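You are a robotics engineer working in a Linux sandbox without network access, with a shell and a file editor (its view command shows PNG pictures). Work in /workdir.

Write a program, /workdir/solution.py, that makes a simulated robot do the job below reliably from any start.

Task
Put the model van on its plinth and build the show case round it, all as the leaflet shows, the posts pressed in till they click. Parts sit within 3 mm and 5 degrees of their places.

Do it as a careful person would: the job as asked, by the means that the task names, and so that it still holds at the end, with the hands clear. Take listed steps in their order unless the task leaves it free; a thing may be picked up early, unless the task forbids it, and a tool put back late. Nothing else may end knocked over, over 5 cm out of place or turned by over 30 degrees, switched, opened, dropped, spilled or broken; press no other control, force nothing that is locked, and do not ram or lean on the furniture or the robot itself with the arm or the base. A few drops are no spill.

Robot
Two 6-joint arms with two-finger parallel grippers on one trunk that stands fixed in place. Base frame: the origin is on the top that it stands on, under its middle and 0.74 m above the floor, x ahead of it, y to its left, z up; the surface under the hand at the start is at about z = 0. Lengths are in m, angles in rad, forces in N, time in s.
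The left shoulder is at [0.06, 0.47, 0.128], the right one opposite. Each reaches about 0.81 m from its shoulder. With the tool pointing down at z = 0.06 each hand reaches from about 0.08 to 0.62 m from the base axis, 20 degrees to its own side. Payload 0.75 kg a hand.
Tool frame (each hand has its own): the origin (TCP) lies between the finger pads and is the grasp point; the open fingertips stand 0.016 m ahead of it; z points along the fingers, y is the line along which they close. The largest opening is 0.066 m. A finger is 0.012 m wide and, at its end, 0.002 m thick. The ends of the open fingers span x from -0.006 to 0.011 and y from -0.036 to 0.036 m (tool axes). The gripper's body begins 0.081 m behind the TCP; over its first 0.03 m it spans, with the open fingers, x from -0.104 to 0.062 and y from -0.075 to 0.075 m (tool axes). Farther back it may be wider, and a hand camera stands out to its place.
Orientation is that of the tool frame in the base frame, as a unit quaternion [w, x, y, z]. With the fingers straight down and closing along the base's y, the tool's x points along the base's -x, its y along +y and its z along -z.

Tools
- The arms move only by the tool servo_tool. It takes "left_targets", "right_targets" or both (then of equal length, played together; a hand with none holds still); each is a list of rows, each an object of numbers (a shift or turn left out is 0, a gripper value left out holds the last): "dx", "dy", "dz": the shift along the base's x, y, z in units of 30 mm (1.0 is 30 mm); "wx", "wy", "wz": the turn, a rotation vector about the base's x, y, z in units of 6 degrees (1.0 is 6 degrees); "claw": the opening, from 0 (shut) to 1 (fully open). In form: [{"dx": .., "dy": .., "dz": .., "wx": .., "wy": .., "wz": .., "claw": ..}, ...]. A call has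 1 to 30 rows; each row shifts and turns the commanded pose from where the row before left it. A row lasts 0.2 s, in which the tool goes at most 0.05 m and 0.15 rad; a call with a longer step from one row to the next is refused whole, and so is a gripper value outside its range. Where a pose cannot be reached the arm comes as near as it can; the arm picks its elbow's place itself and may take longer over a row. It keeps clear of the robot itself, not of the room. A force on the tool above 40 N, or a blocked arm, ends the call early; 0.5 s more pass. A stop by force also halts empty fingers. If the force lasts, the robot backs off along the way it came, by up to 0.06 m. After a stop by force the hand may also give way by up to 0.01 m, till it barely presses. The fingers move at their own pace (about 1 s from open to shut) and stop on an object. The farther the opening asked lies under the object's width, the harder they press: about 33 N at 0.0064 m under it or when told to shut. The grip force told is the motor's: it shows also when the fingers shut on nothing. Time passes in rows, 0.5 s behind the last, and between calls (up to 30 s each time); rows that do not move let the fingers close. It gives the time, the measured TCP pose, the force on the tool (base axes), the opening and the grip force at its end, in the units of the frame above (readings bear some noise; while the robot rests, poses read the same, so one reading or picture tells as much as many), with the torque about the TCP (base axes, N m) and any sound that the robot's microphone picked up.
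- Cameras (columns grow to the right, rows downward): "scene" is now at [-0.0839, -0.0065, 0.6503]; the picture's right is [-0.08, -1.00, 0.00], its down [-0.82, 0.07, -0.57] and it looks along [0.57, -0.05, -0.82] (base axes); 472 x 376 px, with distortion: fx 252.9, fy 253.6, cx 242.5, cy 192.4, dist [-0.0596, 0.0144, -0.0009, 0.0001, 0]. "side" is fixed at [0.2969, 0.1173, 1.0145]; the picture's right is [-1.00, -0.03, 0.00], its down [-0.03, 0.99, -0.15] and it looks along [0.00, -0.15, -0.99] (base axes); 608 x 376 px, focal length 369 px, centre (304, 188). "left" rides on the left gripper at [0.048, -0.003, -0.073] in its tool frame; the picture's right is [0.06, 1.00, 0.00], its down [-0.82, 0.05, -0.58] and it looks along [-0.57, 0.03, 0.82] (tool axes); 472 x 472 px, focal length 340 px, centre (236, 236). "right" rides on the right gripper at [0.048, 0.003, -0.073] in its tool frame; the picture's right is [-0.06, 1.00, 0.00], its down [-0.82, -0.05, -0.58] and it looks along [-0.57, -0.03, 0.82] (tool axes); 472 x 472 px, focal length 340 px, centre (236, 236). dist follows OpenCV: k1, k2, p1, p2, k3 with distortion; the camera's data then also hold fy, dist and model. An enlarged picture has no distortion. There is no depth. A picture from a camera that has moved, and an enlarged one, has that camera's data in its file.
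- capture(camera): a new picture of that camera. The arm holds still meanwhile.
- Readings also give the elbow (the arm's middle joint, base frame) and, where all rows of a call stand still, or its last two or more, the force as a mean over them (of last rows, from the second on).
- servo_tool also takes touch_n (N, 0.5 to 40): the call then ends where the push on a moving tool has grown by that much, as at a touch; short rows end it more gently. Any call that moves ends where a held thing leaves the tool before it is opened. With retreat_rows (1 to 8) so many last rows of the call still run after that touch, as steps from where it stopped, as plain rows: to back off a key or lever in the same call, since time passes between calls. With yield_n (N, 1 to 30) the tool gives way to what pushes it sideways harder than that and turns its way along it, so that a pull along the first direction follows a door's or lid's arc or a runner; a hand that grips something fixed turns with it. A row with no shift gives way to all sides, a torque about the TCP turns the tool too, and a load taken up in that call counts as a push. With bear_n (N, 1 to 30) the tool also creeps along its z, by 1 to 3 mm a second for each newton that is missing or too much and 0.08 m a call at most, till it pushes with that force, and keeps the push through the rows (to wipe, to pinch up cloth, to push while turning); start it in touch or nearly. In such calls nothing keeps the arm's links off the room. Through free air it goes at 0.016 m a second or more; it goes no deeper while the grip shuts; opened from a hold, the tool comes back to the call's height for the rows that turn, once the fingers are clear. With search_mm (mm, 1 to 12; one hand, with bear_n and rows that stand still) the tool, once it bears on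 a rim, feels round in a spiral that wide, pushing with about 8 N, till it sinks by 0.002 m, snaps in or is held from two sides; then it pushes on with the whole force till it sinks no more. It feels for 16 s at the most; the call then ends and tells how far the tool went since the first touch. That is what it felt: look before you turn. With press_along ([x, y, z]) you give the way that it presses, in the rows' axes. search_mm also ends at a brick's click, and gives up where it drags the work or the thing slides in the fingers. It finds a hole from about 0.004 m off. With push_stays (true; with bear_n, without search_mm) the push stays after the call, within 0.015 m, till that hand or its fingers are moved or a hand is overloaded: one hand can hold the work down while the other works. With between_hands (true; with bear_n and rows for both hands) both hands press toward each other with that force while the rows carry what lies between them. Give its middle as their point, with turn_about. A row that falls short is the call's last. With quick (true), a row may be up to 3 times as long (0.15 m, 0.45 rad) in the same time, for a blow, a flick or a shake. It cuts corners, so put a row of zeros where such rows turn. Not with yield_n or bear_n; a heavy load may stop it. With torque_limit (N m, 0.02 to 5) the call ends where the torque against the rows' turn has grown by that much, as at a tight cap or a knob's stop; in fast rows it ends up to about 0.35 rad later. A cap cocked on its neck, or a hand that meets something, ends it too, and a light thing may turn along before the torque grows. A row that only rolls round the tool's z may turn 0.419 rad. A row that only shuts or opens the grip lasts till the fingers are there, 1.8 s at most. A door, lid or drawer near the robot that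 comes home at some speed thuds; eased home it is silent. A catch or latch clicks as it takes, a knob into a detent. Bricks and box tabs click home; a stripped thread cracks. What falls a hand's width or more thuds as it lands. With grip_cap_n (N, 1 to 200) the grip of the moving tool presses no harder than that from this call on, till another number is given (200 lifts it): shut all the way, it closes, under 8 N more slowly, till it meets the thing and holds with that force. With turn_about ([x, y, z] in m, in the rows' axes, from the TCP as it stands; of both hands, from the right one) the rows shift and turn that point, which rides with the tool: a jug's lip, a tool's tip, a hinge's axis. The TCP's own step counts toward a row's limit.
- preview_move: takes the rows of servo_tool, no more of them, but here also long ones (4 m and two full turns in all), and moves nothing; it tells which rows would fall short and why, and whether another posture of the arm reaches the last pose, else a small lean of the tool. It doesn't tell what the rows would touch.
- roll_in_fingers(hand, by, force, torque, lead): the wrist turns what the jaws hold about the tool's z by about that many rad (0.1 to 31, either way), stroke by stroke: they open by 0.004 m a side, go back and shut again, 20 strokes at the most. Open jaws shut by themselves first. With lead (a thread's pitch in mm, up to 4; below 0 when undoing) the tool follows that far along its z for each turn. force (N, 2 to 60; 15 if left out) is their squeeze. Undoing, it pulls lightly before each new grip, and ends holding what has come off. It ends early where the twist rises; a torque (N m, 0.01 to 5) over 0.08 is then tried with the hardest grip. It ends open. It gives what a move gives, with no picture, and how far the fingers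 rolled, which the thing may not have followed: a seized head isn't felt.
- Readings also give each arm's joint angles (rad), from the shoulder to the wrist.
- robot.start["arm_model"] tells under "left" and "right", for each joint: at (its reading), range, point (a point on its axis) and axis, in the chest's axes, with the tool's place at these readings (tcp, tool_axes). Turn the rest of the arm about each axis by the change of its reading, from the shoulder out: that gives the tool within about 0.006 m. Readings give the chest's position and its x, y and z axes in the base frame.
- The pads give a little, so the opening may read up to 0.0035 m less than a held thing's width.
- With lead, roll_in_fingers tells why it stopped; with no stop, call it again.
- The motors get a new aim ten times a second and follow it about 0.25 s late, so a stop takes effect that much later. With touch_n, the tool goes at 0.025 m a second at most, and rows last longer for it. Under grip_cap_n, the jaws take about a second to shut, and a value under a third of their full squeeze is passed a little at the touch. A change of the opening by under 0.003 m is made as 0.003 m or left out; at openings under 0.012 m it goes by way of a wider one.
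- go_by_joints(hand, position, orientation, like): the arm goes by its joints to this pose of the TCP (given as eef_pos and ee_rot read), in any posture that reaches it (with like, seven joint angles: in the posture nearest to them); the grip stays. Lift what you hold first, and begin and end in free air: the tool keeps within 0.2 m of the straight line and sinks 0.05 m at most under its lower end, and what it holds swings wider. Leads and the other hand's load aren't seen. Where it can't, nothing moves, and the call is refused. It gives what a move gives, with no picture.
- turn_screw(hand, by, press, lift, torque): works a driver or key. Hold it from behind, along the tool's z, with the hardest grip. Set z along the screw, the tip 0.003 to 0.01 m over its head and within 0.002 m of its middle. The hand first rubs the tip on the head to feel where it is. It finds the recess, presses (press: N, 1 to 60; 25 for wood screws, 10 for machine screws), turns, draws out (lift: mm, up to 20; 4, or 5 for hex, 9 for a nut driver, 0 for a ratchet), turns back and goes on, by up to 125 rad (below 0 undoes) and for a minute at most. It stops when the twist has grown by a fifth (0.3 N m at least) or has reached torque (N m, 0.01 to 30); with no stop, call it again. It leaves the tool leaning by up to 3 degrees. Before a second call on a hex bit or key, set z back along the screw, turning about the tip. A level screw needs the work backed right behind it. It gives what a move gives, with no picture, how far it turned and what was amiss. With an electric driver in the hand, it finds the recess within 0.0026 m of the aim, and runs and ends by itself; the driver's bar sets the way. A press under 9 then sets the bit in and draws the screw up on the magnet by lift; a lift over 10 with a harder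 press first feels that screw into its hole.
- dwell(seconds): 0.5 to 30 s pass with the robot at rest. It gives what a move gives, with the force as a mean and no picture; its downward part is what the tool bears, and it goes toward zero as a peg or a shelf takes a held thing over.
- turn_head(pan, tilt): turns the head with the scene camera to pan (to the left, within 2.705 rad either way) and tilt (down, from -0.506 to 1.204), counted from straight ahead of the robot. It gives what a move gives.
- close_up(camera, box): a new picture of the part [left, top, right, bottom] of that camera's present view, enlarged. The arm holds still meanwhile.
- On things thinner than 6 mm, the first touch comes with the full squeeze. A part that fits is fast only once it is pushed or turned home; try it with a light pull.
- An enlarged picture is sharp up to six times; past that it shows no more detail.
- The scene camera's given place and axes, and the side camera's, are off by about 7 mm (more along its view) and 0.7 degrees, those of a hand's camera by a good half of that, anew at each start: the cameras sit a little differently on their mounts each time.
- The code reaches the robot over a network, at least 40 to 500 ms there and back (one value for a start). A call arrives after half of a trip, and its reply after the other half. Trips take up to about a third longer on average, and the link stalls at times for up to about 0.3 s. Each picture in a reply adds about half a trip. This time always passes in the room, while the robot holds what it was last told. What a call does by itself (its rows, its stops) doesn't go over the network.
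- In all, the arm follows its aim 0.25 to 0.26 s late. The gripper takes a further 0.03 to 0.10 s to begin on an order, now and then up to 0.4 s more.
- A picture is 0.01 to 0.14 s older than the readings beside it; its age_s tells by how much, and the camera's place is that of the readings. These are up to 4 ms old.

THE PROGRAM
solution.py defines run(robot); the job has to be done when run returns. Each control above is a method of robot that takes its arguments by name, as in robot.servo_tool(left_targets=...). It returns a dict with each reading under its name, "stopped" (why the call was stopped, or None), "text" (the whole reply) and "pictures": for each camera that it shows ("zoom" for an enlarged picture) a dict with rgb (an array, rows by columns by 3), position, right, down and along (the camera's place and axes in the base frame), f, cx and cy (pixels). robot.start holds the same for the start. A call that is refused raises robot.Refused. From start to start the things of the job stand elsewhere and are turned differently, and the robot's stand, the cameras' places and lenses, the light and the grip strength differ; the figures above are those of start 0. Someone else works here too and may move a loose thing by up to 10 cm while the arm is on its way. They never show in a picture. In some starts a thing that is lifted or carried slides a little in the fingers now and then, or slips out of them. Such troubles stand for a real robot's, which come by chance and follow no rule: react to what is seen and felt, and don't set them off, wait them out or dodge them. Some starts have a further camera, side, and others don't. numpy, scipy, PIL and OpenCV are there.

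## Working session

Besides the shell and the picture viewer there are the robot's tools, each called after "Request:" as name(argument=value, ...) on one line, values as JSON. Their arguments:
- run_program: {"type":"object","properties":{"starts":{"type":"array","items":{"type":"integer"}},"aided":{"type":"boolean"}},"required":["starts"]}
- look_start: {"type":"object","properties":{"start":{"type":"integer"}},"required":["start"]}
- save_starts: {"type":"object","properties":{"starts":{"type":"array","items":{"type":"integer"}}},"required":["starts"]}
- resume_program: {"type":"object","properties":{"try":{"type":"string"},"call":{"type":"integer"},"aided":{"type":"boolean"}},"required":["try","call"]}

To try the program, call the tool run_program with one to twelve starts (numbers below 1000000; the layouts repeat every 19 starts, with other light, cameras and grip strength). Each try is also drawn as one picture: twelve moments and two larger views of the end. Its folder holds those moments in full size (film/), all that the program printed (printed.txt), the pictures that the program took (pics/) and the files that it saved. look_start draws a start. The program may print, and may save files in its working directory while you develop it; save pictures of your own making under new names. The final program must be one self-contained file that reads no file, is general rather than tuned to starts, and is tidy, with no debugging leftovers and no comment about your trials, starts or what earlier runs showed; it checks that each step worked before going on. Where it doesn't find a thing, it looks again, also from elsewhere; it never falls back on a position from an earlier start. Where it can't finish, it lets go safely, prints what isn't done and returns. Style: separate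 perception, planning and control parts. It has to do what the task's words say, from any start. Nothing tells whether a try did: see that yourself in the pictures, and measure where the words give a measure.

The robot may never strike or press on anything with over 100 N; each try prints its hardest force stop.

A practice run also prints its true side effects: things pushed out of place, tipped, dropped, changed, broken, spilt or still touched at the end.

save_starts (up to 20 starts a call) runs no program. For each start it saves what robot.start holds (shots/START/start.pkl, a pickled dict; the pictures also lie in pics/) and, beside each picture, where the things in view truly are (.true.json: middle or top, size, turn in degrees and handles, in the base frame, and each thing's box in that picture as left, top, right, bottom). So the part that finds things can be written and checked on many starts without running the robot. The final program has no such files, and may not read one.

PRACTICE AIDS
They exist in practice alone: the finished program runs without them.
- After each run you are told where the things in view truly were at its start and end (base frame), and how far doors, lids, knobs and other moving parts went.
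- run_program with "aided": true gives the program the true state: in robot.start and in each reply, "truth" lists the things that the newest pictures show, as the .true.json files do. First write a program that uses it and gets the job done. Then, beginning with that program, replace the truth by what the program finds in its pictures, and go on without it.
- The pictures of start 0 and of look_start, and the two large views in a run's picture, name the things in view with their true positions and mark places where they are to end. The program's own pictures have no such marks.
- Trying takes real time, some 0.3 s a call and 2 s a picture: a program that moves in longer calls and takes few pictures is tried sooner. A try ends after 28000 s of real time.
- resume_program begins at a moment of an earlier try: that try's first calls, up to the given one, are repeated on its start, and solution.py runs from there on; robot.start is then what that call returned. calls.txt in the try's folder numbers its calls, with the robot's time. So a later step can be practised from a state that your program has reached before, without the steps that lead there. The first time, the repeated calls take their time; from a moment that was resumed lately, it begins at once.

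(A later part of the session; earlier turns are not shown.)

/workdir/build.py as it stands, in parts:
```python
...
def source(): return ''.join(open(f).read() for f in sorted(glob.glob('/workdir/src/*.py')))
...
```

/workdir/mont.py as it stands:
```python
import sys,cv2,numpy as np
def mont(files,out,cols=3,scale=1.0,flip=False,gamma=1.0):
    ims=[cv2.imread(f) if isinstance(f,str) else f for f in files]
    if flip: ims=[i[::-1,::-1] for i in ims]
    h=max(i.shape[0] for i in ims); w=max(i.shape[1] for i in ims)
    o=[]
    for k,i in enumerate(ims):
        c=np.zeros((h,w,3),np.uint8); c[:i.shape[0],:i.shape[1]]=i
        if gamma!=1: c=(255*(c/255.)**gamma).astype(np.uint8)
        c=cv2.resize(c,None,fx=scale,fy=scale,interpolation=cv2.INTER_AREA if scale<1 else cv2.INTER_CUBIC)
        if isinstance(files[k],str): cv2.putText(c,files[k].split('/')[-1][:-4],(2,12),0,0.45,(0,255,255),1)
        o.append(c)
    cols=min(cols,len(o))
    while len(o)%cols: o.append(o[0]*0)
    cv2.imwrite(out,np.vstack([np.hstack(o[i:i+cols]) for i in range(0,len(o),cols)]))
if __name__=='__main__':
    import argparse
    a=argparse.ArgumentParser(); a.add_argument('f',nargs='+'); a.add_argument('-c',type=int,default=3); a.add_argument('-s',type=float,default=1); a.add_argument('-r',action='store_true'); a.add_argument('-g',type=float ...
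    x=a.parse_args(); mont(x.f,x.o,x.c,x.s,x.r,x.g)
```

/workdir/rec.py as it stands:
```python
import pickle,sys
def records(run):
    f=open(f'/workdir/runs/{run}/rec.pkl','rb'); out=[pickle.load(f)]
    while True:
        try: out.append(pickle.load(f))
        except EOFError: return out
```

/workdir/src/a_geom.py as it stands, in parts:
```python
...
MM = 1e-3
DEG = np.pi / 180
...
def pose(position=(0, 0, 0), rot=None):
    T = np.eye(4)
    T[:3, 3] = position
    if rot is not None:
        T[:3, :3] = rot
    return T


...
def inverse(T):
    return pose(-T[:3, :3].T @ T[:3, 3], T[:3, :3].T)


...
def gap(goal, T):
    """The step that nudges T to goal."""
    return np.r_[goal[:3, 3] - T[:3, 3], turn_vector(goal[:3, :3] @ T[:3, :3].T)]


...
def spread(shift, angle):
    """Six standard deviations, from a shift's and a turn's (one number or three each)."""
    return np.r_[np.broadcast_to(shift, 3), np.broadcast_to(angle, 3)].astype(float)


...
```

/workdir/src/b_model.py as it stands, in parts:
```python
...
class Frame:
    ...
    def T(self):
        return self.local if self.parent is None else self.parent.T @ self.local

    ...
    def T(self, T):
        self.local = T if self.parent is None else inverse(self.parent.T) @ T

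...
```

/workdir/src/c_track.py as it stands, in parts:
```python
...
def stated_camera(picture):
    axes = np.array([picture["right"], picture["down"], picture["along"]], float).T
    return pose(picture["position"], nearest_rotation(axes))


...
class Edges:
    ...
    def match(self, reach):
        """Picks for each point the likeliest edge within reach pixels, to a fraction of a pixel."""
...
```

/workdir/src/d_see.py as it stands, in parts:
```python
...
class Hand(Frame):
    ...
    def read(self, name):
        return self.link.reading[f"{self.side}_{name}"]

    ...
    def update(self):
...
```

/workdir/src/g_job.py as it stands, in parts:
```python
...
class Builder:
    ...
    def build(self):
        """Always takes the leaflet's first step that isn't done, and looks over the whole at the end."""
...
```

```bash
cd /workdir; cat > sm.sh <<'EOF'
#!/bin/bash
# sm.sh DIR : short summary of a try
grep -E '^(PICK|END|PRESS|TROUBLE in (pick|put|press|audit|recover|hand)|RECO|AUDIT| !!|#[0-9]+ find )' runs/$1/o.txt | sed -E 's/; the commanded pose is now the measured one//; s/ toolz.*//; s/servo_tool //' | cut -c1-${2:-130}
EOF
chmod +x sm.sh; ./sm.sh 020_start0 | head -24; awk '/PRESS front right/{n++} n==1' runs/020_start0/o.txt | cut -c1-150 | sed -n '1,45p'
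```

```text
#3 find van True .78/202 .77/203 [131.89 -60.19 7.52 0.08 -0.27 -142.35] 0.8s
#4 find lid True .90/383 .86/386 [-120.4 206.08 7.95 0.36 0.11 85.01] 0.5s
PICK van right cost 5.9 from [132 -60 8]
END van False t=83 [2 0.9 0.9 0.3 -0.2 -0.6]
PICK van right cost 1.0 from [97 -99 9]
END van True t=150 [1.3 1.6 0.2 0 0 0]
PICK post left cost 2.0 from [90 161 9]
END back right post False t=212 [0.2 -0.1 1.7 0.2 0 0.2]
PRESS back right post
END back right post False t=257 [0.5 -0.3 1.7 -0.2 -0.1 0.1]
PRESS back right post
 !! t=285 None ['heard: snap']
END back right post True t=288 [0.2 -0.2 0.6 -0.3 -0.1 0]
PICK post left cost 0.9 from [90 211 9]
TROUBLE in put it won't go in
RECOVER
END front right post False t=365 [-0.3 0 1.7 -0.1 0.1 0]
PRESS front right post
 !! t=406 stopped in row 1 (right hand): the force on the tool passed its limit at 40 N (the readings are from after the stop) []
END front right post False t=410 [0 0 1.6 0 0.2 0]
PRESS front right post
END front right post False t=447 [-0.2 -0.1 1.6 0 0.2 0.1]
PRESS front right post
END front right post False t=486 [-0.3 -0.2 1.6 0 0.2 -0.1]
PRESS front right post
 c315 l n27 cmd[42.9 467.3 122.1 -16.2 -4.3 2.3] did[38.8 462.9 123.9 -17.1 0.9 0] F[10 0 3] op66.0 off[-0.3 0 1.7 -0.1 0.1 0]
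 c316 r n18 cmd[-20.4 296.4 -119.5 -42.5 2.5 -37.5] did[-36.1 296 -130.6 -37.8 14.2 -42.1] F[-6 -11 -2] op0.0 off[-0.3 0 1.7 -0.1 0.1 0]
#44 look t=379 True [.94/390 .84/143 .88/572 .99/68 .90/1181] r[1.8 -0.9 -0.1 -0.1 0 -0.2] pl[0.3 0.4 0.1] part[-0.1 0.1 0 0 -0.1 0.1] off[-0.3 0 1.7 
 c320 r n1 cmd[-0.1 4 -7 0.9 -0.3 -0.3] did[0.1 5.9 -2.4 1.1 -0.8 -0.2] F[1 1 5] op0.0 off[-0.3 0 1.7 -0.1 0.1 0.2]
 c321 r n1 cmd[-0.1 -0.8 -6.2 0 0.3 -0.2] did[0.1 0.3 -6.2 0.1 0.1 -0.3] F[1 2 5] op0.0 off[-0.3 0 1.7 -0.1 0.1 0.2]
 c322 r n1 cmd[-0.1 -1 -4 0 0.2 0] did[-0.6 -0.6 -3.8 -0.2 0.1 0] F[2 1 5] op0.0 off[-0.3 0 1.7 -0.1 0.1 0.2]
 c323 r n1 cmd[0.3 -0.5 -2.8 0.1 0.1 0.1] did[-0.4 -0.7 -3.3 0 0 -0.1] F[1 2 5] op0.0 off[-0.3 0 1.7 -0.1 0.1 0.2]
 c324 r n1 cmd[0.6 0.1 -2.1 0.1 0.1 0.1] did[1.1 0.3 -1.8 0.4 0.1 0] F[1 1 5] op0.0 off[-0.3 0 1.7 -0.1 0.1 0.2]
 c325 r n1 cmd[-0.2 -0.2 -2 -0.3 0 0.1] did[-0.2 -0.4 -3 -0.3 0.2 0.1] F[-4 -4 2] op0.0 off[-0.3 0 1.7 -0.1 0.1 0.2]
 c326 r n1 cmd[-0.1 0.2 -2 0 -0.2 0.1] did[0.4 0.1 -0.8 0 -0.1 0] F[1 2 5] op0.0 off[-0.3 0 1.7 -0.1 0.1 0.2]
#45 look t=388 True [.93/365 .93/365 .94/360 .81/78 .86/555 .98/65 .88/1067] r[0.8 -0.2 -0.9 -0.1 0 0.1] pl[0.3 0.4 0.1] part[-0.1 0 -0.1 0 0 -0.1] of
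 c330 r n1 cmd[-1.1 0.3 -4.8 0 -0.1 0.1] did[-1.8 -0.5 -4.9 -0.1 -0.1 -0.1] F[2 2 5] op0.0 off[-0.3 0.1 1.6 0 0.1 0.1]
 c331 r n1 cmd[0.3 0.6 -3.2 0.1 0 0.1] did[0.5 0.7 -0.8 0.2 -0.2 0] F[-2 -3 7] op0.0 off[-0.3 0.1 1.6 0 0.1 0.1]
 c332 r n1 cmd[-0.1 0.1 -2.9 -0.1 0.1 0.1] did[0.8 1.1 0.1 0.3 -0.2 0] F[2 0 12] op0.0 off[-0.3 0.1 1.6 0 0.1 0.1]
 c333 r n1 cmd[1.1 1.1 5.4 0.6 -0.5 -0.2] did[0 0.3 0 0 -0.1 0] F[1 1 7] op0.0 off[-0.3 0.1 1.6 0 0.1 0.1]
 c334 r n1 cmd[-1 -0.4 -2.6 -0.2 0.4 -0.1] did[0 1 0 0.3 0 0] F[4 7 11] op0.0 off[-0.3 0.1 1.6 0 0.1 0.1]
 c335 r n1 cmd[-1 -0.4 -2.7 -0.2 0.3 -0.1] did[-0.2 0.4 0 0 0 0] F[6 8 13] op0.0 off[-0.3 0.1 1.6 0 0.1 0.1]
 c336 r n1 cmd[-1 -0.4 -2.7 -0.2 0.3 -0.1] did[-0.6 -0.8 0 0.1 0 0] F[1 3 13] op0.0 off[-0.3 0.1 1.6 0 0.1 0.1]
 c337 r n1 cmd[-1 -0.4 -2.6 -0.2 0.3 -0.1] did[-1.6 0.9 -0.3 0.2 0.3 0] F[3 5 16] op0.0 off[-0.3 0.1 1.6 0 0.1 0.1]
 c338 r n1 cmd[-0.9 -0.5 -2.6 -0.2 0.3 0] did[-0.9 0.6 -0.1 0.1 0.4 -0.1] F[1 3 17] op0.0 off[-0.3 0.1 1.6 0 0.1 0.1]
 c339 r n1 cmd[-0.9 -0.5 -2.6 -0.2 0.3 0] did[-0.8 0.1 -0.2 0.1 0.1 0] F[0 0 19] op0.0 off[-0.3 0.1 1.6 0 0.1 0.1]
 c340 r n1 cmd[-0.9 -0.5 -2.6 -0.2 0.3 0] did[-1.2 0.4 -0.2 0 0.1 0.1] F[-2 -2 21] op0.0 off[-0.3 0.1 1.6 0 0.1 0.1]
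 c341 r n1 cmd[-0.8 -0.5 -2.6 -0.3 0.3 0] did[-0.1 0 0 0 0 0] F[4 7 28] op0.0 off[-0.3 0.1 1.6 0 0.1 0.1]
 c342 r n1 cmd[-0.8 -0.5 -2.6 -0.3 0.3 0] did[0 0 0.1 0.2 0.1 0] F[-1 -2 28] op0.0 off[-0.3 0.1 1.6 0 0.1 0.1]
 c343 r n1 cmd[-0.8 -0.5 -2.6 -0.3 0.3 0] did[-0.1 0 0 0 0 0] F[4 7 34] op0.0 off[-0.3 0.1 1.6 0 0.1 0.1]
 c344 r n1 cmd[-0.8 -0.5 -2.6 -0.3 0.3 0] did[-0.1 -0.1 0 0 0.1 0] F[-1 -3 32] op0.0 off[-0.3 0.1 1.6 0 0.1 0.1]
 !! servo_tool t=406 stopped in row 1 (right hand): the force on the tool passed its limit at 40 N (the readings are from after the stop); the command
 c345 r n1 cmd[-0.8 -0.5 -2.6 -0.3 0.3 0] did[-0.6 0.9 0.6 0.2 0.1 -0.2] F[-1 -1 -1] op0.0 off[-0.3 0.1 1.6 0 0.1 0.1]
 c346 r n1 cmd[0 0 0 0 0 0] did[0 0 0 0 0 0] F[-1 0 1] op0.0 off[-0.3 0.1 1.6 0 0.1 0.1]
 c347 r n3 cmd[0.4 -0.2 25.1 0 -0.1 -0.3] did[-0.9 -1.3 13.6 -1.3 0.8 0.2] F[1 1 -8] op0.0 off[-0.3 0.1 1.6 0 0.1 0.1]
 c348 r n2 cmd[1 1.3 11.3 1.4 -0.7 -0.2] did[1.2 1.5 11.7 1.3 -0.7 -0.2] F[1 2 -7] op0.0 off[-0.3 0.1 1.6 0 0.1 0.1]
#46 look t=410 True [.93/376 .93/376 .93/376 .87/93 .87/582 .99/84 .88/1137] r[0.6 -0.2 -0.2 0 0.1 0] pl[0.3 0.5 0.1] part[0.3 -0.1 0 0 0.1 -0.1] off[
END front right post False t=410 [0 0 1.6 0 0.2 0]
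== saved done at call 351
```

```bash
cd /workdir && cat > pr.py <<'EOF'
import sys,re
for d in sys.argv[1:]:
    L=open(f'runs/{d}/o.txt').read().split('\n'); on=False
    for l in L:
        if l.startswith('PRESS'): on=True; name=l; seq=[]; n=0
        if not on: continue
        m=re.match(r' c\d+ (\w) n(\d+) cmd\[(.*?)\] did\[(.*?)\] F\[(.*?)\]',l)
        if l.startswith('#'): n+=1
        if m and n==2 and m[2]=='1': seq.append(m[5].split()[2]); h=m[1]; slide=m[4]
        if '!!' in l: seq.append('SNAP' if 'snap' in l else 'STOP')
        if l.startswith('END') or l.startswith('TROU'): print(d[4:],name[6:-5],h,' '.join(seq),'|',l.split('[')[-1].split()[2]); on=False
EOF
python pr.py 020_start0 020_start1 020_start3 020_start4
```

```text
start0 back right r 5 10 12 0 6 10 10 11 15 16 20 23 25 29 31 33 37 -6 | 1.7
start0 back right r 5 11 8 12 10 5 14 15 17 18 SNAP 22 -6 | 0.6
start0 front right r 5 7 12 7 11 13 13 16 17 19 21 28 28 34 32 STOP -1 1 | 1.6
start0 front right r 5 11 12 5 9 8 13 16 17 17 25 25 29 29 34 38 | 1.6
start0 front right r 5 5 11 12 3 9 11 16 17 20 20 19 26 28 34 36 | 1.6
start0 front right r 4 6 7 13 7 9 8 12 16 19 20 24 23 24 32 30 39 | 1.6
start0 front right r 4 8 8 14 5 10 14 18 16 21 20 26 26 27 32 36 | 1.6
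start0 front right r 4 8 8 10 17 10 10 11 14 15 17 24 23 32 29 32 38 | 1.6
start0 front right r 5 8 15 6 5 11 12 18 17 18 24 29 29 33 34 | 1.6
start1 back right r 5 5 9 12 5 6 11 12 13 19 SNAP 16 | 0.5
start1 front right r 6 8 9 10 18 6 12 11 16 19 21 SNAP 25 | 0.5
start1 back left l 5 5 12 -3 5 4 12 14 14 19 17 22 SNAP 25 | 0.2
start1 front left l 4 10 11 9 15 9 12 13 13 14 SNAP 20 | 0.3
start3 back right r 5 10 13 6 7 8 12 14 18 20 27 26 28 SNAP 31 | 0.6
start3 front right r 4 11 14 10 13 13 14 20 18 24 24 SNAP 28 | 0.5
start3 back left l 5 6 13 13 8 12 14 16 17 17 18 27 SNAP 29 -5 | 0.4
start3 front left l 3 10 9 8 14 3 5 14 10 14 15 19 SNAP 22 | 0.3
start4 back right r 5 7 9 9 14 5 7 17 18 SNAP 21 | 0.6
start4 front right r 4 10 12 5 10 10 13 18 SNAP 15 | 0.9
start4 back left l 4 4 6 7 15 7 8 13 15 18 17 22 SNAP 21 | 0.3
start4 front left l 5 8 13 12 15 9 9 15 15 16 22 22 27 SNAP 29 | 0.5
```

```bash
cd /workdir && ./sm.sh 020_start1 | sed -n '/long pane/,$p' | head -20; grep -n -A14 'PICK long' runs/020_start1/o.txt | head -0; awk '/PICK long/{n++} n==1' runs/020_start1/o.txt | cut -c1-190 | sed -n '14,40p'; python mont.py runs/020_start1/film/*  -c 4 -s 0.5 >/dev/null; ls runs/020_start1/film
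```

```text
PICK long pane right cost 0.8 from [30 -236 9]
RECOVER
#58 find long pane False .09/254 .11/252 .11/344 .13/302 .18/452 .22/469 .22/263 .20/262 [0 0 0 0 0 0] 1.1s
AUDIT
PICK long pane right cost 0.8 from [115 -236 9]
TROUBLE in put it won't go in
RECOVER
RECOVER
AUDIT
RECOVER
AUDIT
RECOVER
AUDIT
RECOVER
AUDIT
RECOVER
AUDIT
RECOVER
AUDIT
 c397 r n1 cmd[1 0.1 -2 0 -0.1 -0.2] did[0.5 -0.2 -1.9 -0.1 0.1 -0.3] F[-1 -1 3] op19.8 
 c398 r n1 cmd[0.6 0.3 -2 0 -0.1 0] did[1.2 0.4 -1.4 0.2 -0.4 -0.1] F[1 1 5] op19.8 
 c399 r n1 cmd[-0.4 0 -2 -0.2 0.2 0.1] did[-1 -1 -2.1 -0.1 0.2 0] F[-1 -1 3] op19.8 
 c400 r n2 cmd[0 0 0 0 0 0] did[0.2 -0.3 -0.4 -0.2 0 0] F[2 1 6] op1.9 
 c401 r n3 cmd[0 0 27.9 -0.1 0 -0.2] did[-1.7 -2.1 15.1 -1.3 1.3 0] F[1 1 -8] op1.9 
 c402 r n2 cmd[1.6 2.2 12.9 1.3 -1.2 0] did[1.5 2.6 13.1 1.3 -1.2 0] F[1 2 -8] op1.9 
 c404 r n40 cmd[10.2 232.2 68.1 33.2 -5.5 -178] did[21.5 237.2 64.8 5 4.9 179.8] F[14 20 5] op1.9 off[3.3 0.4 74.1 -3.2 3.2 -0.3]
#53 look t=482 True [.94/449 .94/448 .94/448 .83/379 .87/608 .76/505 .77/505 .77/505 .86/2057] r[-3.6 -1.8 -1.1 0.2 -0.2 0] pl[-0.5 0.5 0.1] part[-0.6 0.2 0 0 -0.5 0.1] off[0.1 -2 73 -3.4 2.
 c408 r n2 cmd[-2.5 -1.2 -2.2 2.7 -2.3 0.6] did[-1.6 0.7 -2.5 2.4 -2.1 0.5] F[16 21 4] op1.9 off[0.5 1 70.4 -1 0.8 0.1]
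 c409 r n1 cmd[-1.1 -1.7 -2 0.8 -0.6 0] did[-1.5 -2.1 -1.3 0.8 -0.6 -0.2] F[15 19 3] op1.9 off[-0.4 -0.3 69.1 -0.2 0.2 -0.1]
 c410 r n1 cmd[0.2 0 -2 0.2 -0.1 0.1] did[0.1 0.2 -0.4 0.1 -0.1 0.1] F[14 20 2] op1.9 off[-0.2 0 68.7 -0.1 0.1 0]
 c411 r n1 cmd[0.1 -0.1 -2 0.1 -0.1 0] did[0.3 0.1 -1.5 0.2 -0.2 0] F[14 19 3] op1.9 off[0.3 0.3 67.2 0 -0.1 0]
 c412 r n1 cmd[-0.2 -0.2 -2 0 0.1 0] did[-0.8 -0.9 -2.8 0 0 -0.1] F[15 19 3] op1.9 off[-0.5 -0.6 64.4 0 -0.1 -0.1]
#54 look t=490 True [.94/473 .93/378 .90/671 .77/427 .77/427 .84/442 .91/2036] r[-1.5 -1.4 -0.7 0.2 0 0.1] pl[-0.6 0.6 0.1] part[0.8 -0.2 -0.7 0.1 0.6 0.1] off[-2.1 -1.2 64.6 0.8 0 -0.1]
 c416 r n1 cmd[1.8 1.6 -2.1 -0.7 0 0] did[1.9 1.5 2.7 -0.1 -0.2 0.2] F[-6 -6 -6] op1.9 off[-0.1 0.2 67.3 0.8 -0.2 0.1]
 c417 r n1 cmd[0 -1 -3.1 -0.5 0.1 0] did[-0.2 -0.8 0.6 -0.2 0 0] F[-7 -8 -5] op1.9 off[-0.3 -0.8 67.9 0.6 -0.2 0.1]
 c418 r n1 cmd[0 -1 -3.3 -0.5 0.2 0] did[1.6 -1 -0.3 -0.4 -0.4 0] F[-4 -7 -3] op1.9 off[1.7 -2.2 67.6 0.2 -0.6 0.1]
 c419 r n1 cmd[-0.1 -1 -3.2 -0.5 0.2 0] did[-0.1 -0.6 -1.6 -0.2 0 0] F[2 0 3] op1.9 off[1.6 -2.9 66 0 -0.6 0.1]
 c420 r n1 cmd[-0.1 -0.8 -2.7 -0.4 0.1 0] did[-0.5 -0.5 -0.9 -0.2 0.2 0.1] F[1 1 4] op1.9 off[0.9 -3.5 65.1 -0.1 -0.5 0.2]
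 c421 r n1 cmd[-0.1 -0.7 -2.4 -0.3 0.1 0] did[-0.8 -1.4 -3 -0.6 0.4 0] F[-9 -12 -2] op1.9 off[-0.3 -5.4 62 -0.7 -0.1 0.3]
 c422 r n1 cmd[0.2 3.8 -2 0.6 0 -0.2] did[1.2 1.4 0.1 0.1 -0.2 -0.3] F[-8 -11 1] op1.9 off[1.1 -4 62.1 -0.6 -0.3 0]
 c423 r n1 cmd[-0.7 2.7 -2.1 0.5 0.2 0] did[0.8 3.2 0.1 0.8 -0.1 -0.2] F[-5 -8 4] op1.9 off[2 0 62.2 0.2 -0.4 -0.2]
 c424 r n1 cmd[0 -0.6 -2 -0.3 0.1 0] did[-0.3 0.5 -1.5 0.1 0.2 0.1] F[-7 -8 4] op1.9 off[1.5 0.6 60.7 0.3 -0.2 -0.1]
 c425 r n1 cmd[-1.1 -0.3 -2 -0.2 0.1 0.1] did[0.1 0.9 -1.7 0.1 -0.1 -0.1] F[5 6 9] op1.9 off[1.7 1.5 59 0.3 -0.3 -0.2]
 c426 r n1 cmd[-1.2 -1 -2 -0.3 0.2 0.1] did[-0.4 0.7 -1 0 0 0.2] F[0 0 6] op1.9 off[1.3 2.3 58 0.3 -0.3 0]
 c427 r n1 cmd[-0.8 -1.6 -2 -0.3 0.2 0] did[-0.5 -0.3 -1.1 0.1 0.1 0] F[5 6 8] op1.9 off[0.8 2.1 56.9 0.4 -0.2 0]
 c428 r n1 cmd[-0.3 -0.9 -8 -0.2 0.1 0.1] did[-2.6 0.2 -6.5 -0.3 0.1 0.6] F[4 5 9] op1.9 off[-1.9 1.9 50.4 0.1 -0.1 0.6]
00_0s.png
01_26s.png
02_61s.png
03_91s.png
04_118s.png
05_152s.png
06_213s.png
07_265s.png
08_331s.png
09_409s.png
10_565s.png
11_655s.png
```

```bash
cd /workdir && awk '/PICK long/{n++} n==1' runs/020_start1/o.txt | cut -c1-190 | sed -n '41,62p'; ls runs/020_start1/L05[4-8]*; python mont.py runs/020_start1/L054* runs/020_start1/L055* runs/020_start1/L056* -c 1 -s 1.0
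```

```text
 c429 r n1 cmd[1 -1 -8 0 0 -0.3] did[-1.6 0 -9.2 -0.2 -0.1 0.4] F[4 7 8] op1.9 off[-3.5 1.8 41.2 -0.1 -0.2 1]
 c430 r n1 cmd[1.7 -1 -8 0 0.1 -0.5] did[1.1 -0.2 -0.4 0.7 0 -0.3] F[4 6 18] op1.9 off[-2.4 2.3 40.8 0.6 -0.1 0.8]
 c431 r n1 cmd[-0.7 0.8 7.5 0.6 0 0.2] did[-0.1 -0.1 -0.2 0 0 0] F[0 1 7] op1.9 off[-2.5 2.2 40.6 0.6 -0.1 0.8]
#55 look t=508 True [.93/491 .93/491 .93/492 .87/324 .90/707 .27/386 .30/367 .77/413 .89/1975] r[-1.6 -1.3 -1.1 0.2 0 0.1] pl[-0.6 0.6 0.1] part[-12.7 0.7 -5.4 -0.2 -18 -1] off[-3 -12.5 42 -
 c435 r n2 cmd[0 0 0 0 0 0] did[1.5 1.1 0.8 -0.3 0.2 0] F[0 2 1] op19.8 off[-3 -12.5 42 -17.2 -0.8 1.8]
 c436 r n5 cmd[0.2 0.5 40 0 0 -0.3] did[-0.7 -4.1 30.4 -0.9 1.2 -0.8] F[-12 -15 -4] op19.8 off[-3 -12.5 42 -17.2 -0.8 1.8]
 c437 r n2 cmd[0.7 4.2 9.6 0.9 -1.1 0.8] did[1.9 2.7 6.9 0.5 -0.8 -0.1] F[-10 -12 -6] op19.8 off[-3 -12.5 42 -17.2 -0.8 1.8]
 c438 r n1 cmd[-1.2 1.4 0 0.4 -0.3 0.8] did[0.7 1.7 0.9 0.5 -0.5 1] F[6 6 3] op19.8 off[-3 -12.5 42 -17.2 -0.8 1.8]
#56 look t=517 False [.92/463 .92/463 .92/463 .78/460 .87/695 .17/219 .20/429 .30/477 .30/437 .86/1706] r[-1.7 -1.4 -0.6 0.2 -0.2 0.1] pl[-0.6 0.6 0.1] part[0 0 0 0 0 -0] off[-3.1 -12.4 42 -
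TROUBLE in install it is lost from sight
RECOVER
 c442 r n2 cmd[0 0 0 0 0 0] did[1 1.6 0.3 -0.2 0.1 0] F[2 3 2] op19.8 
 c443 r n5 cmd[0.2 0.7 40.1 0 0 -0.3] did[-1.2 -0.4 42.5 0.3 -0.2 0.5] F[-14 -18 -8] op19.8 
 c445 r n34 cmd[-52.1 -381.9 47.2 32.2 -57.1 164.7] did[-50.7 -379.9 50.9 3.6 -71.8 162.3] F[9 0 4] op65.9 
#57 look t=532 False [.92/463 .92/463 .92/463 .98/307 .97/479 .00/0 .17/224 .17/428 .25/463 .25/432 .96/1354] l[0.4 -0.1 0.3 0 0 -0.1] pl[-0.5 0.6 0.1] part[0 0 0 0 0 -0]
#58 find long pane False .09/254 .11/252 .11/344 .13/302 .18/452 .22/469 .22/263 .20/262 [0 0 0 0 0 0] 1.1s
AUDIT
#59 look t=532 True [.95/258 .97/277 .89/381 .91/426 .92/428 .92/426 .92/426 .93/1345] l[0 -0.1 0.1 0 0 0] pl[-0.5 0.4 0] part[0.1 -0.2 -0.2 -0.5 -0.1 -0.1]
== saved audit at call 456
runs/020_start1/L054_longpane.jpg
runs/020_start1/L055_longpane.jpg
runs/020_start1/L056_longpane.jpg
runs/020_start1/L057_longpane.jpg
runs/020_start1/L058_find.jpg
```

View /workdir/pics/m.png

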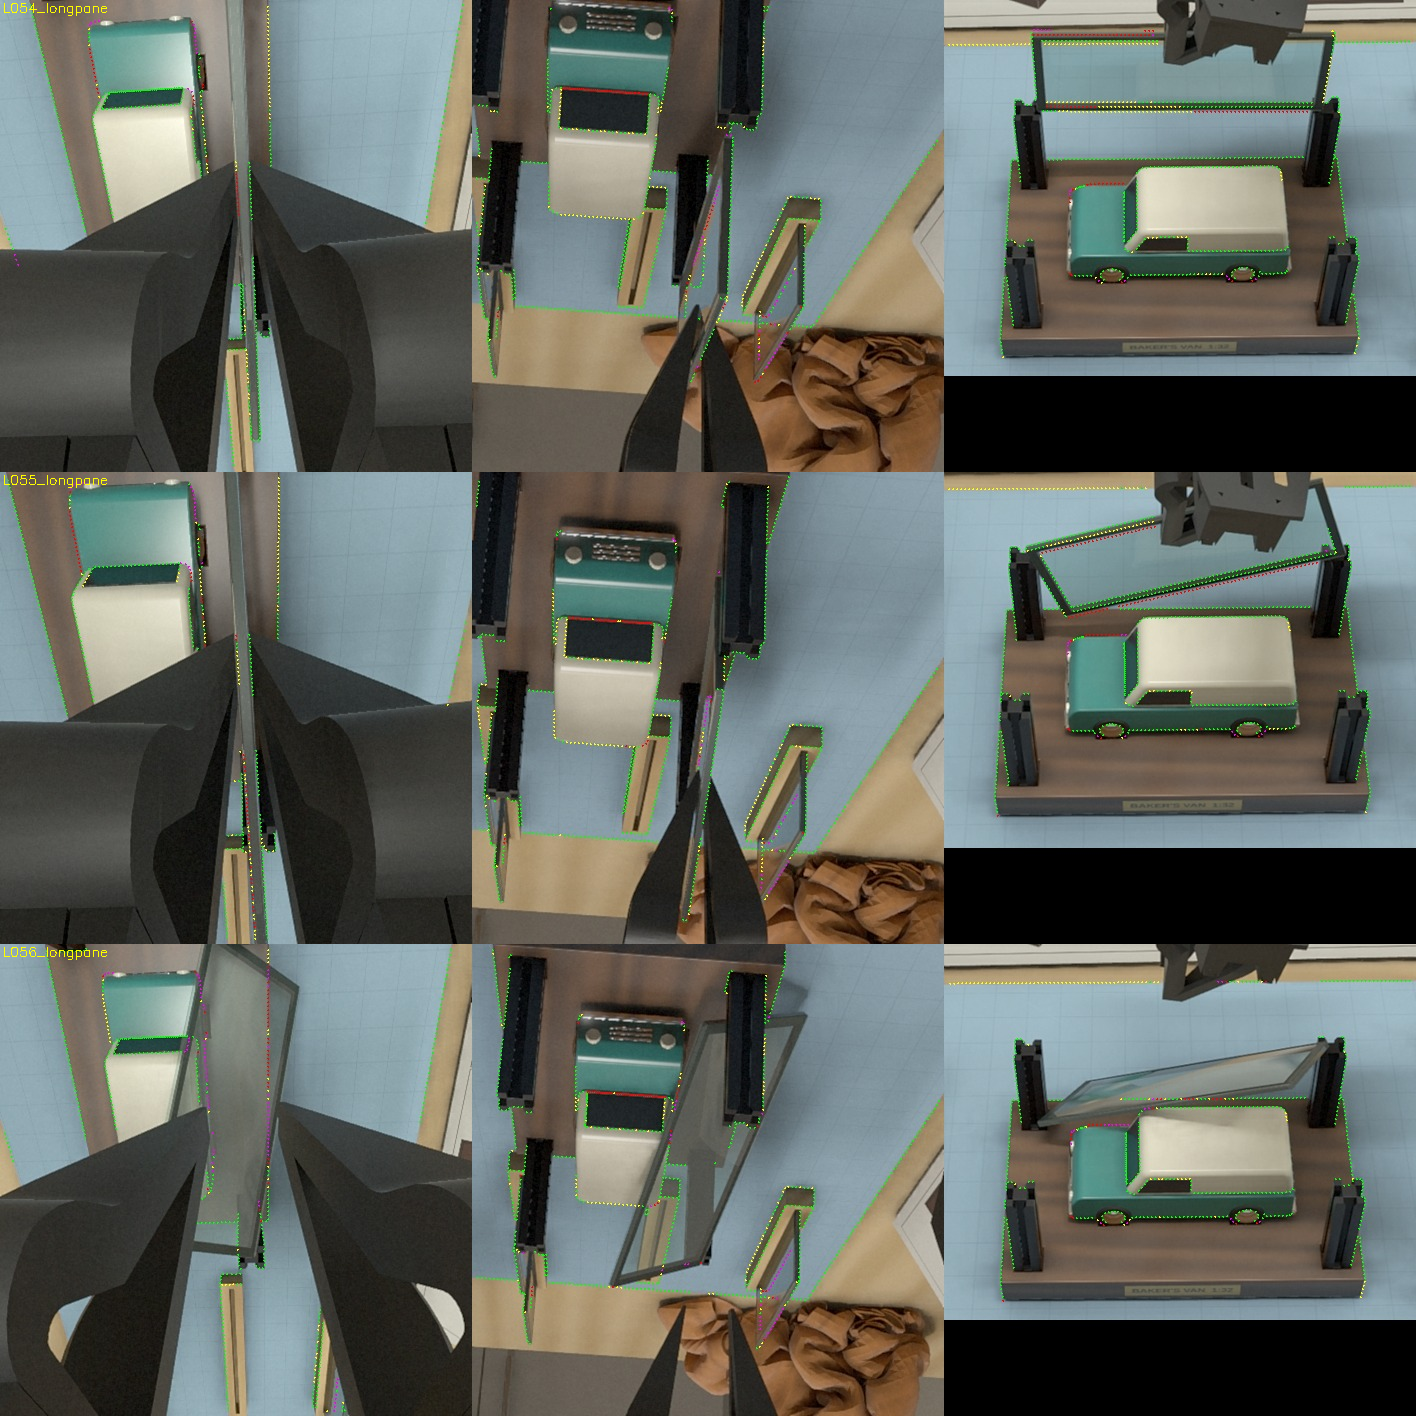

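```bash
cd /workdir && cat > mt.py <<'EOF'
import sys,numpy as np,build
G={'__name__':'s'}; exec(build.source(),G); globals().update({k:v for k,v in G.items() if not k.startswith('__')})
from rec import records
np.set_printoptions(suppress=True,precision=2,linewidth=200)
R=records(sys.argv[1]); st=R[0]
def tool(r,s): w,x,y,z=r[s+'_ee_rot']; return pose(r[s+'_eef_pos'],Rotation.from_quat([x,y,z,w]).as_matrix())
M={s:inverse(tool(st,s))@stated_camera(st['pictures'][s]) for s in('left','right')}
last=st; k=0; lastname=''
for n,(name,a,r) in enumerate(R[1:]):
    if name=='close_up':
        if k==0: print(list(r.keys()),{q:v for q,v in r['pictures']['zoom'].items() if q!='rgb'},r['text'][:300])
        k+=1
        c=a['camera']
        if c in M and (n<30 or 403<n<445): print(n,c,lastname,gap(stated_camera(r['pictures']['zoom'])@inverse(M[c]),tool(last,c))/spread(MM,DEG))
    else: last=r; lastname=name+' '+' '.join(x[:1] for x in a if 'targets' in x)
print(last['right_eef_pos'],last['right_ee_rot'])
EOF
python mt.py 020_start1
```

```text
['stopped', 'text', '0.94 times; it has an f, cx and cy of its own', 'pictures'] {'position': array([-0.08, -0.  ,  0.66]), 'right': array([ 0., -1.,  0.]), 'down': array([-0.78,  0.  , -0.62]), 'along': array([ 0.62,  0.  , -0.78]), 'f': 226.6, 'cx': 242.6, 'cy': 191.8, 'age_s': 0.024} 0.94 times; it has an f, cx and cy of its own
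13 left dwell  [-0.12 -0.48  0.25  0.08 -0.07  0.06]
14 left dwell  [-0.11 -0.48  0.26  0.07 -0.08  0.06]
15 right dwell  [-2.01 -0.36  0.34  0.03 -0.05 -0.09]
16 right dwell  [-2.09 -0.35  0.34  0.03 -0.06 -0.1 ]
18 right servo_tool r [-1.19 -0.32  0.49  0.02 -0.08 -0.01]
20 right servo_tool r [-1.71 -0.24  0.64  0.09 -0.11  0.04]
404 right servo_tool r [ 0.03 -1.8  -2.26 -0.06  0.11  0.03]
405 left servo_tool r [ 0.2  -0.43  0.27  0.11 -0.02 -0.02]
412 right servo_tool r [ 0.58 -1.48 -0.08  0.12  0.01  0.13]
413 left servo_tool r [ 0.11 -0.43  0.3   0.09 -0.05 -0.02]
431 right servo_tool r [ 0.51 -1.25 -0.37  0.22  0.06  0.1 ]
432 left servo_tool r [ 0.35 -0.24  0.34  0.1  -0.09  0.06]
438 right servo_tool r [ 0.21 -1.27 -0.22  0.05 -0.09  0.11]
439 left servo_tool r [ 0.17 -0.34  0.36  0.09 -0.12  0.07]
[0.3327, -0.3994, 0.2595] [0.209, -0.671, 0.678, 0.214]
```

```bash
cd /workdir && cat > mt.py <<'EOF'
import sys,numpy as np,build
G={'__name__':'s'}; exec(build.source(),G); globals().update({k:v for k,v in G.items() if not k.startswith('__')})
from rec import records
np.set_printoptions(suppress=True,precision=2,linewidth=200)
R=records(sys.argv[1]); st=R[0]
def tool(r,s): w,x,y,z=r[s+'_ee_rot']; return pose(r[s+'_eef_pos'],Rotation.from_quat([x,y,z,w]).as_matrix())
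print({s:(inverse(tool(st,s))@stated_camera(st['pictures'][s]))[:3,3]*1e3 for s in('left','right')})
last=st; D={'left':[],'right':[]}; still={'left':0,'right':0}
for n,(name,a,r) in enumerate(R[1:]):
    if name=='close_up':
        c=a['camera']
        if c in D: D[c].append((n,still[c],tool(last,c),stated_camera(r['pictures']['zoom'])))
    else:
        last=r
        for c in D: still[c]=0 if c+'_targets' in a else still[c]+1
for c in D:
    for cond in (lambda s:s>2,lambda s:s==0):
        d=[x for x in D[c] if cond(x[1])]
        m=np.array([(inverse(T)@C)[:3,3]*1e3 for _,_,T,C in d]); print(c,len(d),'mount',np.median(m,0),'sd',m.std(0))
        A=np.vstack([np.c_[T[:3,:3],np.eye(3)] for _,_,T,C in d]); b=np.concatenate([(C[:3,3]-T[:3,3])*1e3 for _,_,T,C in d])
        x=np.linalg.lstsq(A,b,rcond=None)[0]; print('   with base offset',x,'res',(A@x-b).reshape(-1,3).std(0))
EOF
python mt.py 020_start1; python mt.py 020_start3
```

```text
{'left': array([ 48.01,  -3.16, -72.87]), 'right': array([ 48.32,   1.9 , -73.45])}
left 30 mount [ 47.43  -2.94 -72.9 ] sd [0.08 0.17 0.09]
   with base offset [ 45.96  -2.34 -72.53  -0.64   1.35  -0.66] res [0.16 0.07 0.08]
left 30 mount [ 47.54  -2.91 -72.97] sd [0.23 0.25 0.36]
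   with base offset [ 47.67  -2.9  -72.92   0.13  -0.19   0.01] res [0.18 0.22 0.35]
right 22 mount [ 48.28   3.55 -73.99] sd [0.15 0.16 0.11]
   with base offset [ 39.59   5.02 -70.88   1.37  -8.9   -2.57] res [0.16 0.11 0.14]
right 36 mount [ 48.49   3.42 -73.64] sd [0.64 1.   0.47]
   with base offset [ 47.61   3.02 -72.84  -0.78  -1.14   0.44] res [0.76 0.18 0.43]
{'left': array([ 47.71,  -2.9 , -73.06]), 'right': array([ 46.51,   2.83, -73.57])}
left 29 mount [ 47.9   -2.68 -73.11] sd [0.15 0.23 0.16]
   with base offset [ 48.84   3.41 -70.91  -5.9    0.71   2.7 ] res [0.22 0.15 0.13]
left 94 mount [ 47.86  -5.1  -73.57] sd [0.33 1.39 0.66]
   with base offset [ 47.31  -4.11 -72.4   -0.58   1.34   0.8 ] res [1.12 0.43 0.55]
right 84 mount [ 47.54   1.7  -73.89] sd [0.09 0.14 0.13]
   with base offset [ 53.53  -3.71 -83.54  -5.28  10.57  -4.3 ] res [0.08 0.06 0.13]
right 39 mount [ 47.85   1.72 -73.55] sd [0.85 0.8  0.36]
   with base offset [ 47.74   2.84 -73.02   1.39  -0.19   0.54] res [0.19 0.17 0.28]
```

```bash
cd /workdir && for s in 3 4; do awk '/AUDIT/{n++} n==1' runs/020_start$s/o.txt | grep '^#' | sed -E 's/t=[0-9]+ //; s/l\[.*pl/pl/; s/r\[.*pl/pl/; s/\[[^ ]* [^ ]* /[/' | cut -c1-170 | head -9; done; awk '/PICK long/{n++} n==2' runs/020_start3/o.txt | grep -E '^(#|END|TROU)' | sed -E 's/t=[0-9]+ //; s/ [lr]\[.*pl/ pl/' | head -8 | cut -c1-220
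```

```text
#84 look True [.88/494 .92/364 .78/513 .89/97 .89/97 .88/91 .85/91 .85/1483] pl[-1 -0.2 0.1] part[0.1 -0.2 -0.2 -0.6 -0.3 -0.2]
#85 look False [.84/507 .91/369 .82/682 .00/0 .00/0 .00/0 .00/0 .79/1689] pl[-1 -0.2 0.1] part[0 0 0 0 0 -0]
#86 look False [.84/506 .92/400 .90/689 .00/0 .00/0 .00/0 .00/0 .84/1728] pl[-0.9 -0.1 0.2] part[0 0 0 0 0 0]
#87 look False [.85/502 .92/363 .74/790 1.00/7 1.00/7 1.00/7 1.00/7 .78/1794] pl[-0.9 -0.2 0] part[0 0 0 0 0 -0]
#88 look True [.85/502 .92/398 .91/415 .78/53 .98/54 .85/1498] pl[-0.9 -0.1 0.2] part[0 0.1 -0.1 0 -0.1 -0.1]
#89 look True [.85/502 .91/369 .90/452 .72/54 1.00/54 .84/1508] pl[-1 -0.2 0.1] part[0 -0.4 -0.5 0 -0.1 0.1]
#90 look True [.85/452 .91/371 .76/694 .83/45 .88/52 .90/52 .98/58 .84/1583] pl[-0.9 -0.2 0] part[0 0 -0.3 0.6 -7.7 0.7]
#91 look True [.85/452 .92/398 .82/657 .78/45 1.00/39 .88/1566] pl[-0.8 -0.1 0.2] part[-0.1 0 -0.1 0.1 0 -0.2]
#92 look True [.89/111 .97/263 .98/403 .77/899 .79/897 .79/895 .79/895 .84/1802] pl[-0.7 -0.3 0.1] part[-0.2 0.1 0 0 0.1 0.1]
#93 look True [.86/506 .78/137 .86/131 .87/135 .86/136 .90/1572] pl[0.4 -0.3 0.2] part[0.1 -0.1 0.4 0.2 -0.2 -0.2]
#94 look False [.94/589 .90/373 .85/686 .00/0 .00/0 .00/0 .00/0 .89/1644] pl[0.4 -0.4 0.2] part[0 0 0 0 0 0]
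#95 look False [.93/692 .00/0 .00/0 .00/0 .00/0 .94/1681] pl[0.4 -0.4 0.2] part[0 0 0 0 0 0]
#96 look False [.94/592 .93/366 .81/828 .57/7 1.00/7 1.00/7 1.00/7 .86/1779] pl[0.5 -0.4 0.2] part[0 0 0 0 0 -0]
#97 look True [.81/416 .95/53 .90/1465] pl[0.5 -0.5 0.1] part[0.1 -1.7 -1.2 -1.6 0.1 -0.1]
#98 look True [.93/588 .90/372 .94/466 .71/53 .93/53 .97/53 .93/1480] pl[0.4 -0.4 0.2] part[0 -0.1 -0.1 -0.1 -0.6 0.4]
#99 look True [.88/724 .68/59 .61/58 .61/58 .28/151 .91/1684] pl[0.4 -0.4 0.2] part[-0.2 0.2 -0.8 0.2 0.7 -0.4]
#100 look True [.80/147 .96/272 .98/417 .87/940 .87/940 .87/940 .87/940 .90/1772] pl[0.4 -0.4 0.2] part[0 -0.1 0 0 0 0]
#72 look True [.98/325 1.00/65 .98/390] r[0.4 -1.5 -0.5 0.2 -0.1 -0.1] part[0 0 0 0 0 -0]
#73 look True [.98/318 .95/84 .98/402] r[0.3 -0.3 0.1 0 0 0.1] part[0.2 -0.1 -0.1 0 0.2 0.2]
#74 look True [.89/374 .89/374 .91/366 .74/483 .89/634 .78/363 .80/362 .80/362 .84/1864] pl[-1.1 0.1 0.2] part[-0.1 -0.4 0.1 0.3 -0.1 0] off[6.1 5.3 83.1 -0.4 -2 0.3]
#75 look True [.91/268 .91/267 .92/262 .78/413 .87/646 .80/276 .85/246 .86/245 .86/1578] pl[-1.1 0.1 0.3] part[-0.6 0.5 -0.6 -0.5 -0.8 -0.1] off[0.8 -0.2 65.2 0.9 0.4 0.3]
#76 look True [.81/117 .81/116 .85/109 .91/254 .84/672 .90/125 .91/124 .90/124 .86/1159] pl[-1 0 0.4] part[-0.9 -0.1 0.1 0 -0.5 -0.1] off[-0.1 -0.3 0.6 0.2 0.1 0.2]
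#77 look True [.71/241 .71/240 .72/234 .89/395 .85/747 .87/118 .88/118 .74/120 .75/119 .84/1497] pl[-1 0 0.3] part[0.4 0 -0.1 -0.1 -0.8 -0.1] off[0.4 -0.3 0.5 0.1 -0.7 0.2]
END front pane True [0.4 -0.3 0.5 0.1 -0.7 0.2]
#78 look True [.82/220 .99/336 .93/556] l[0.6 -1.4 -1.6 0.2 0.2 -0.4] part[-0.1 -0.1 0.1 0.3 -0.2 -0.1]
```

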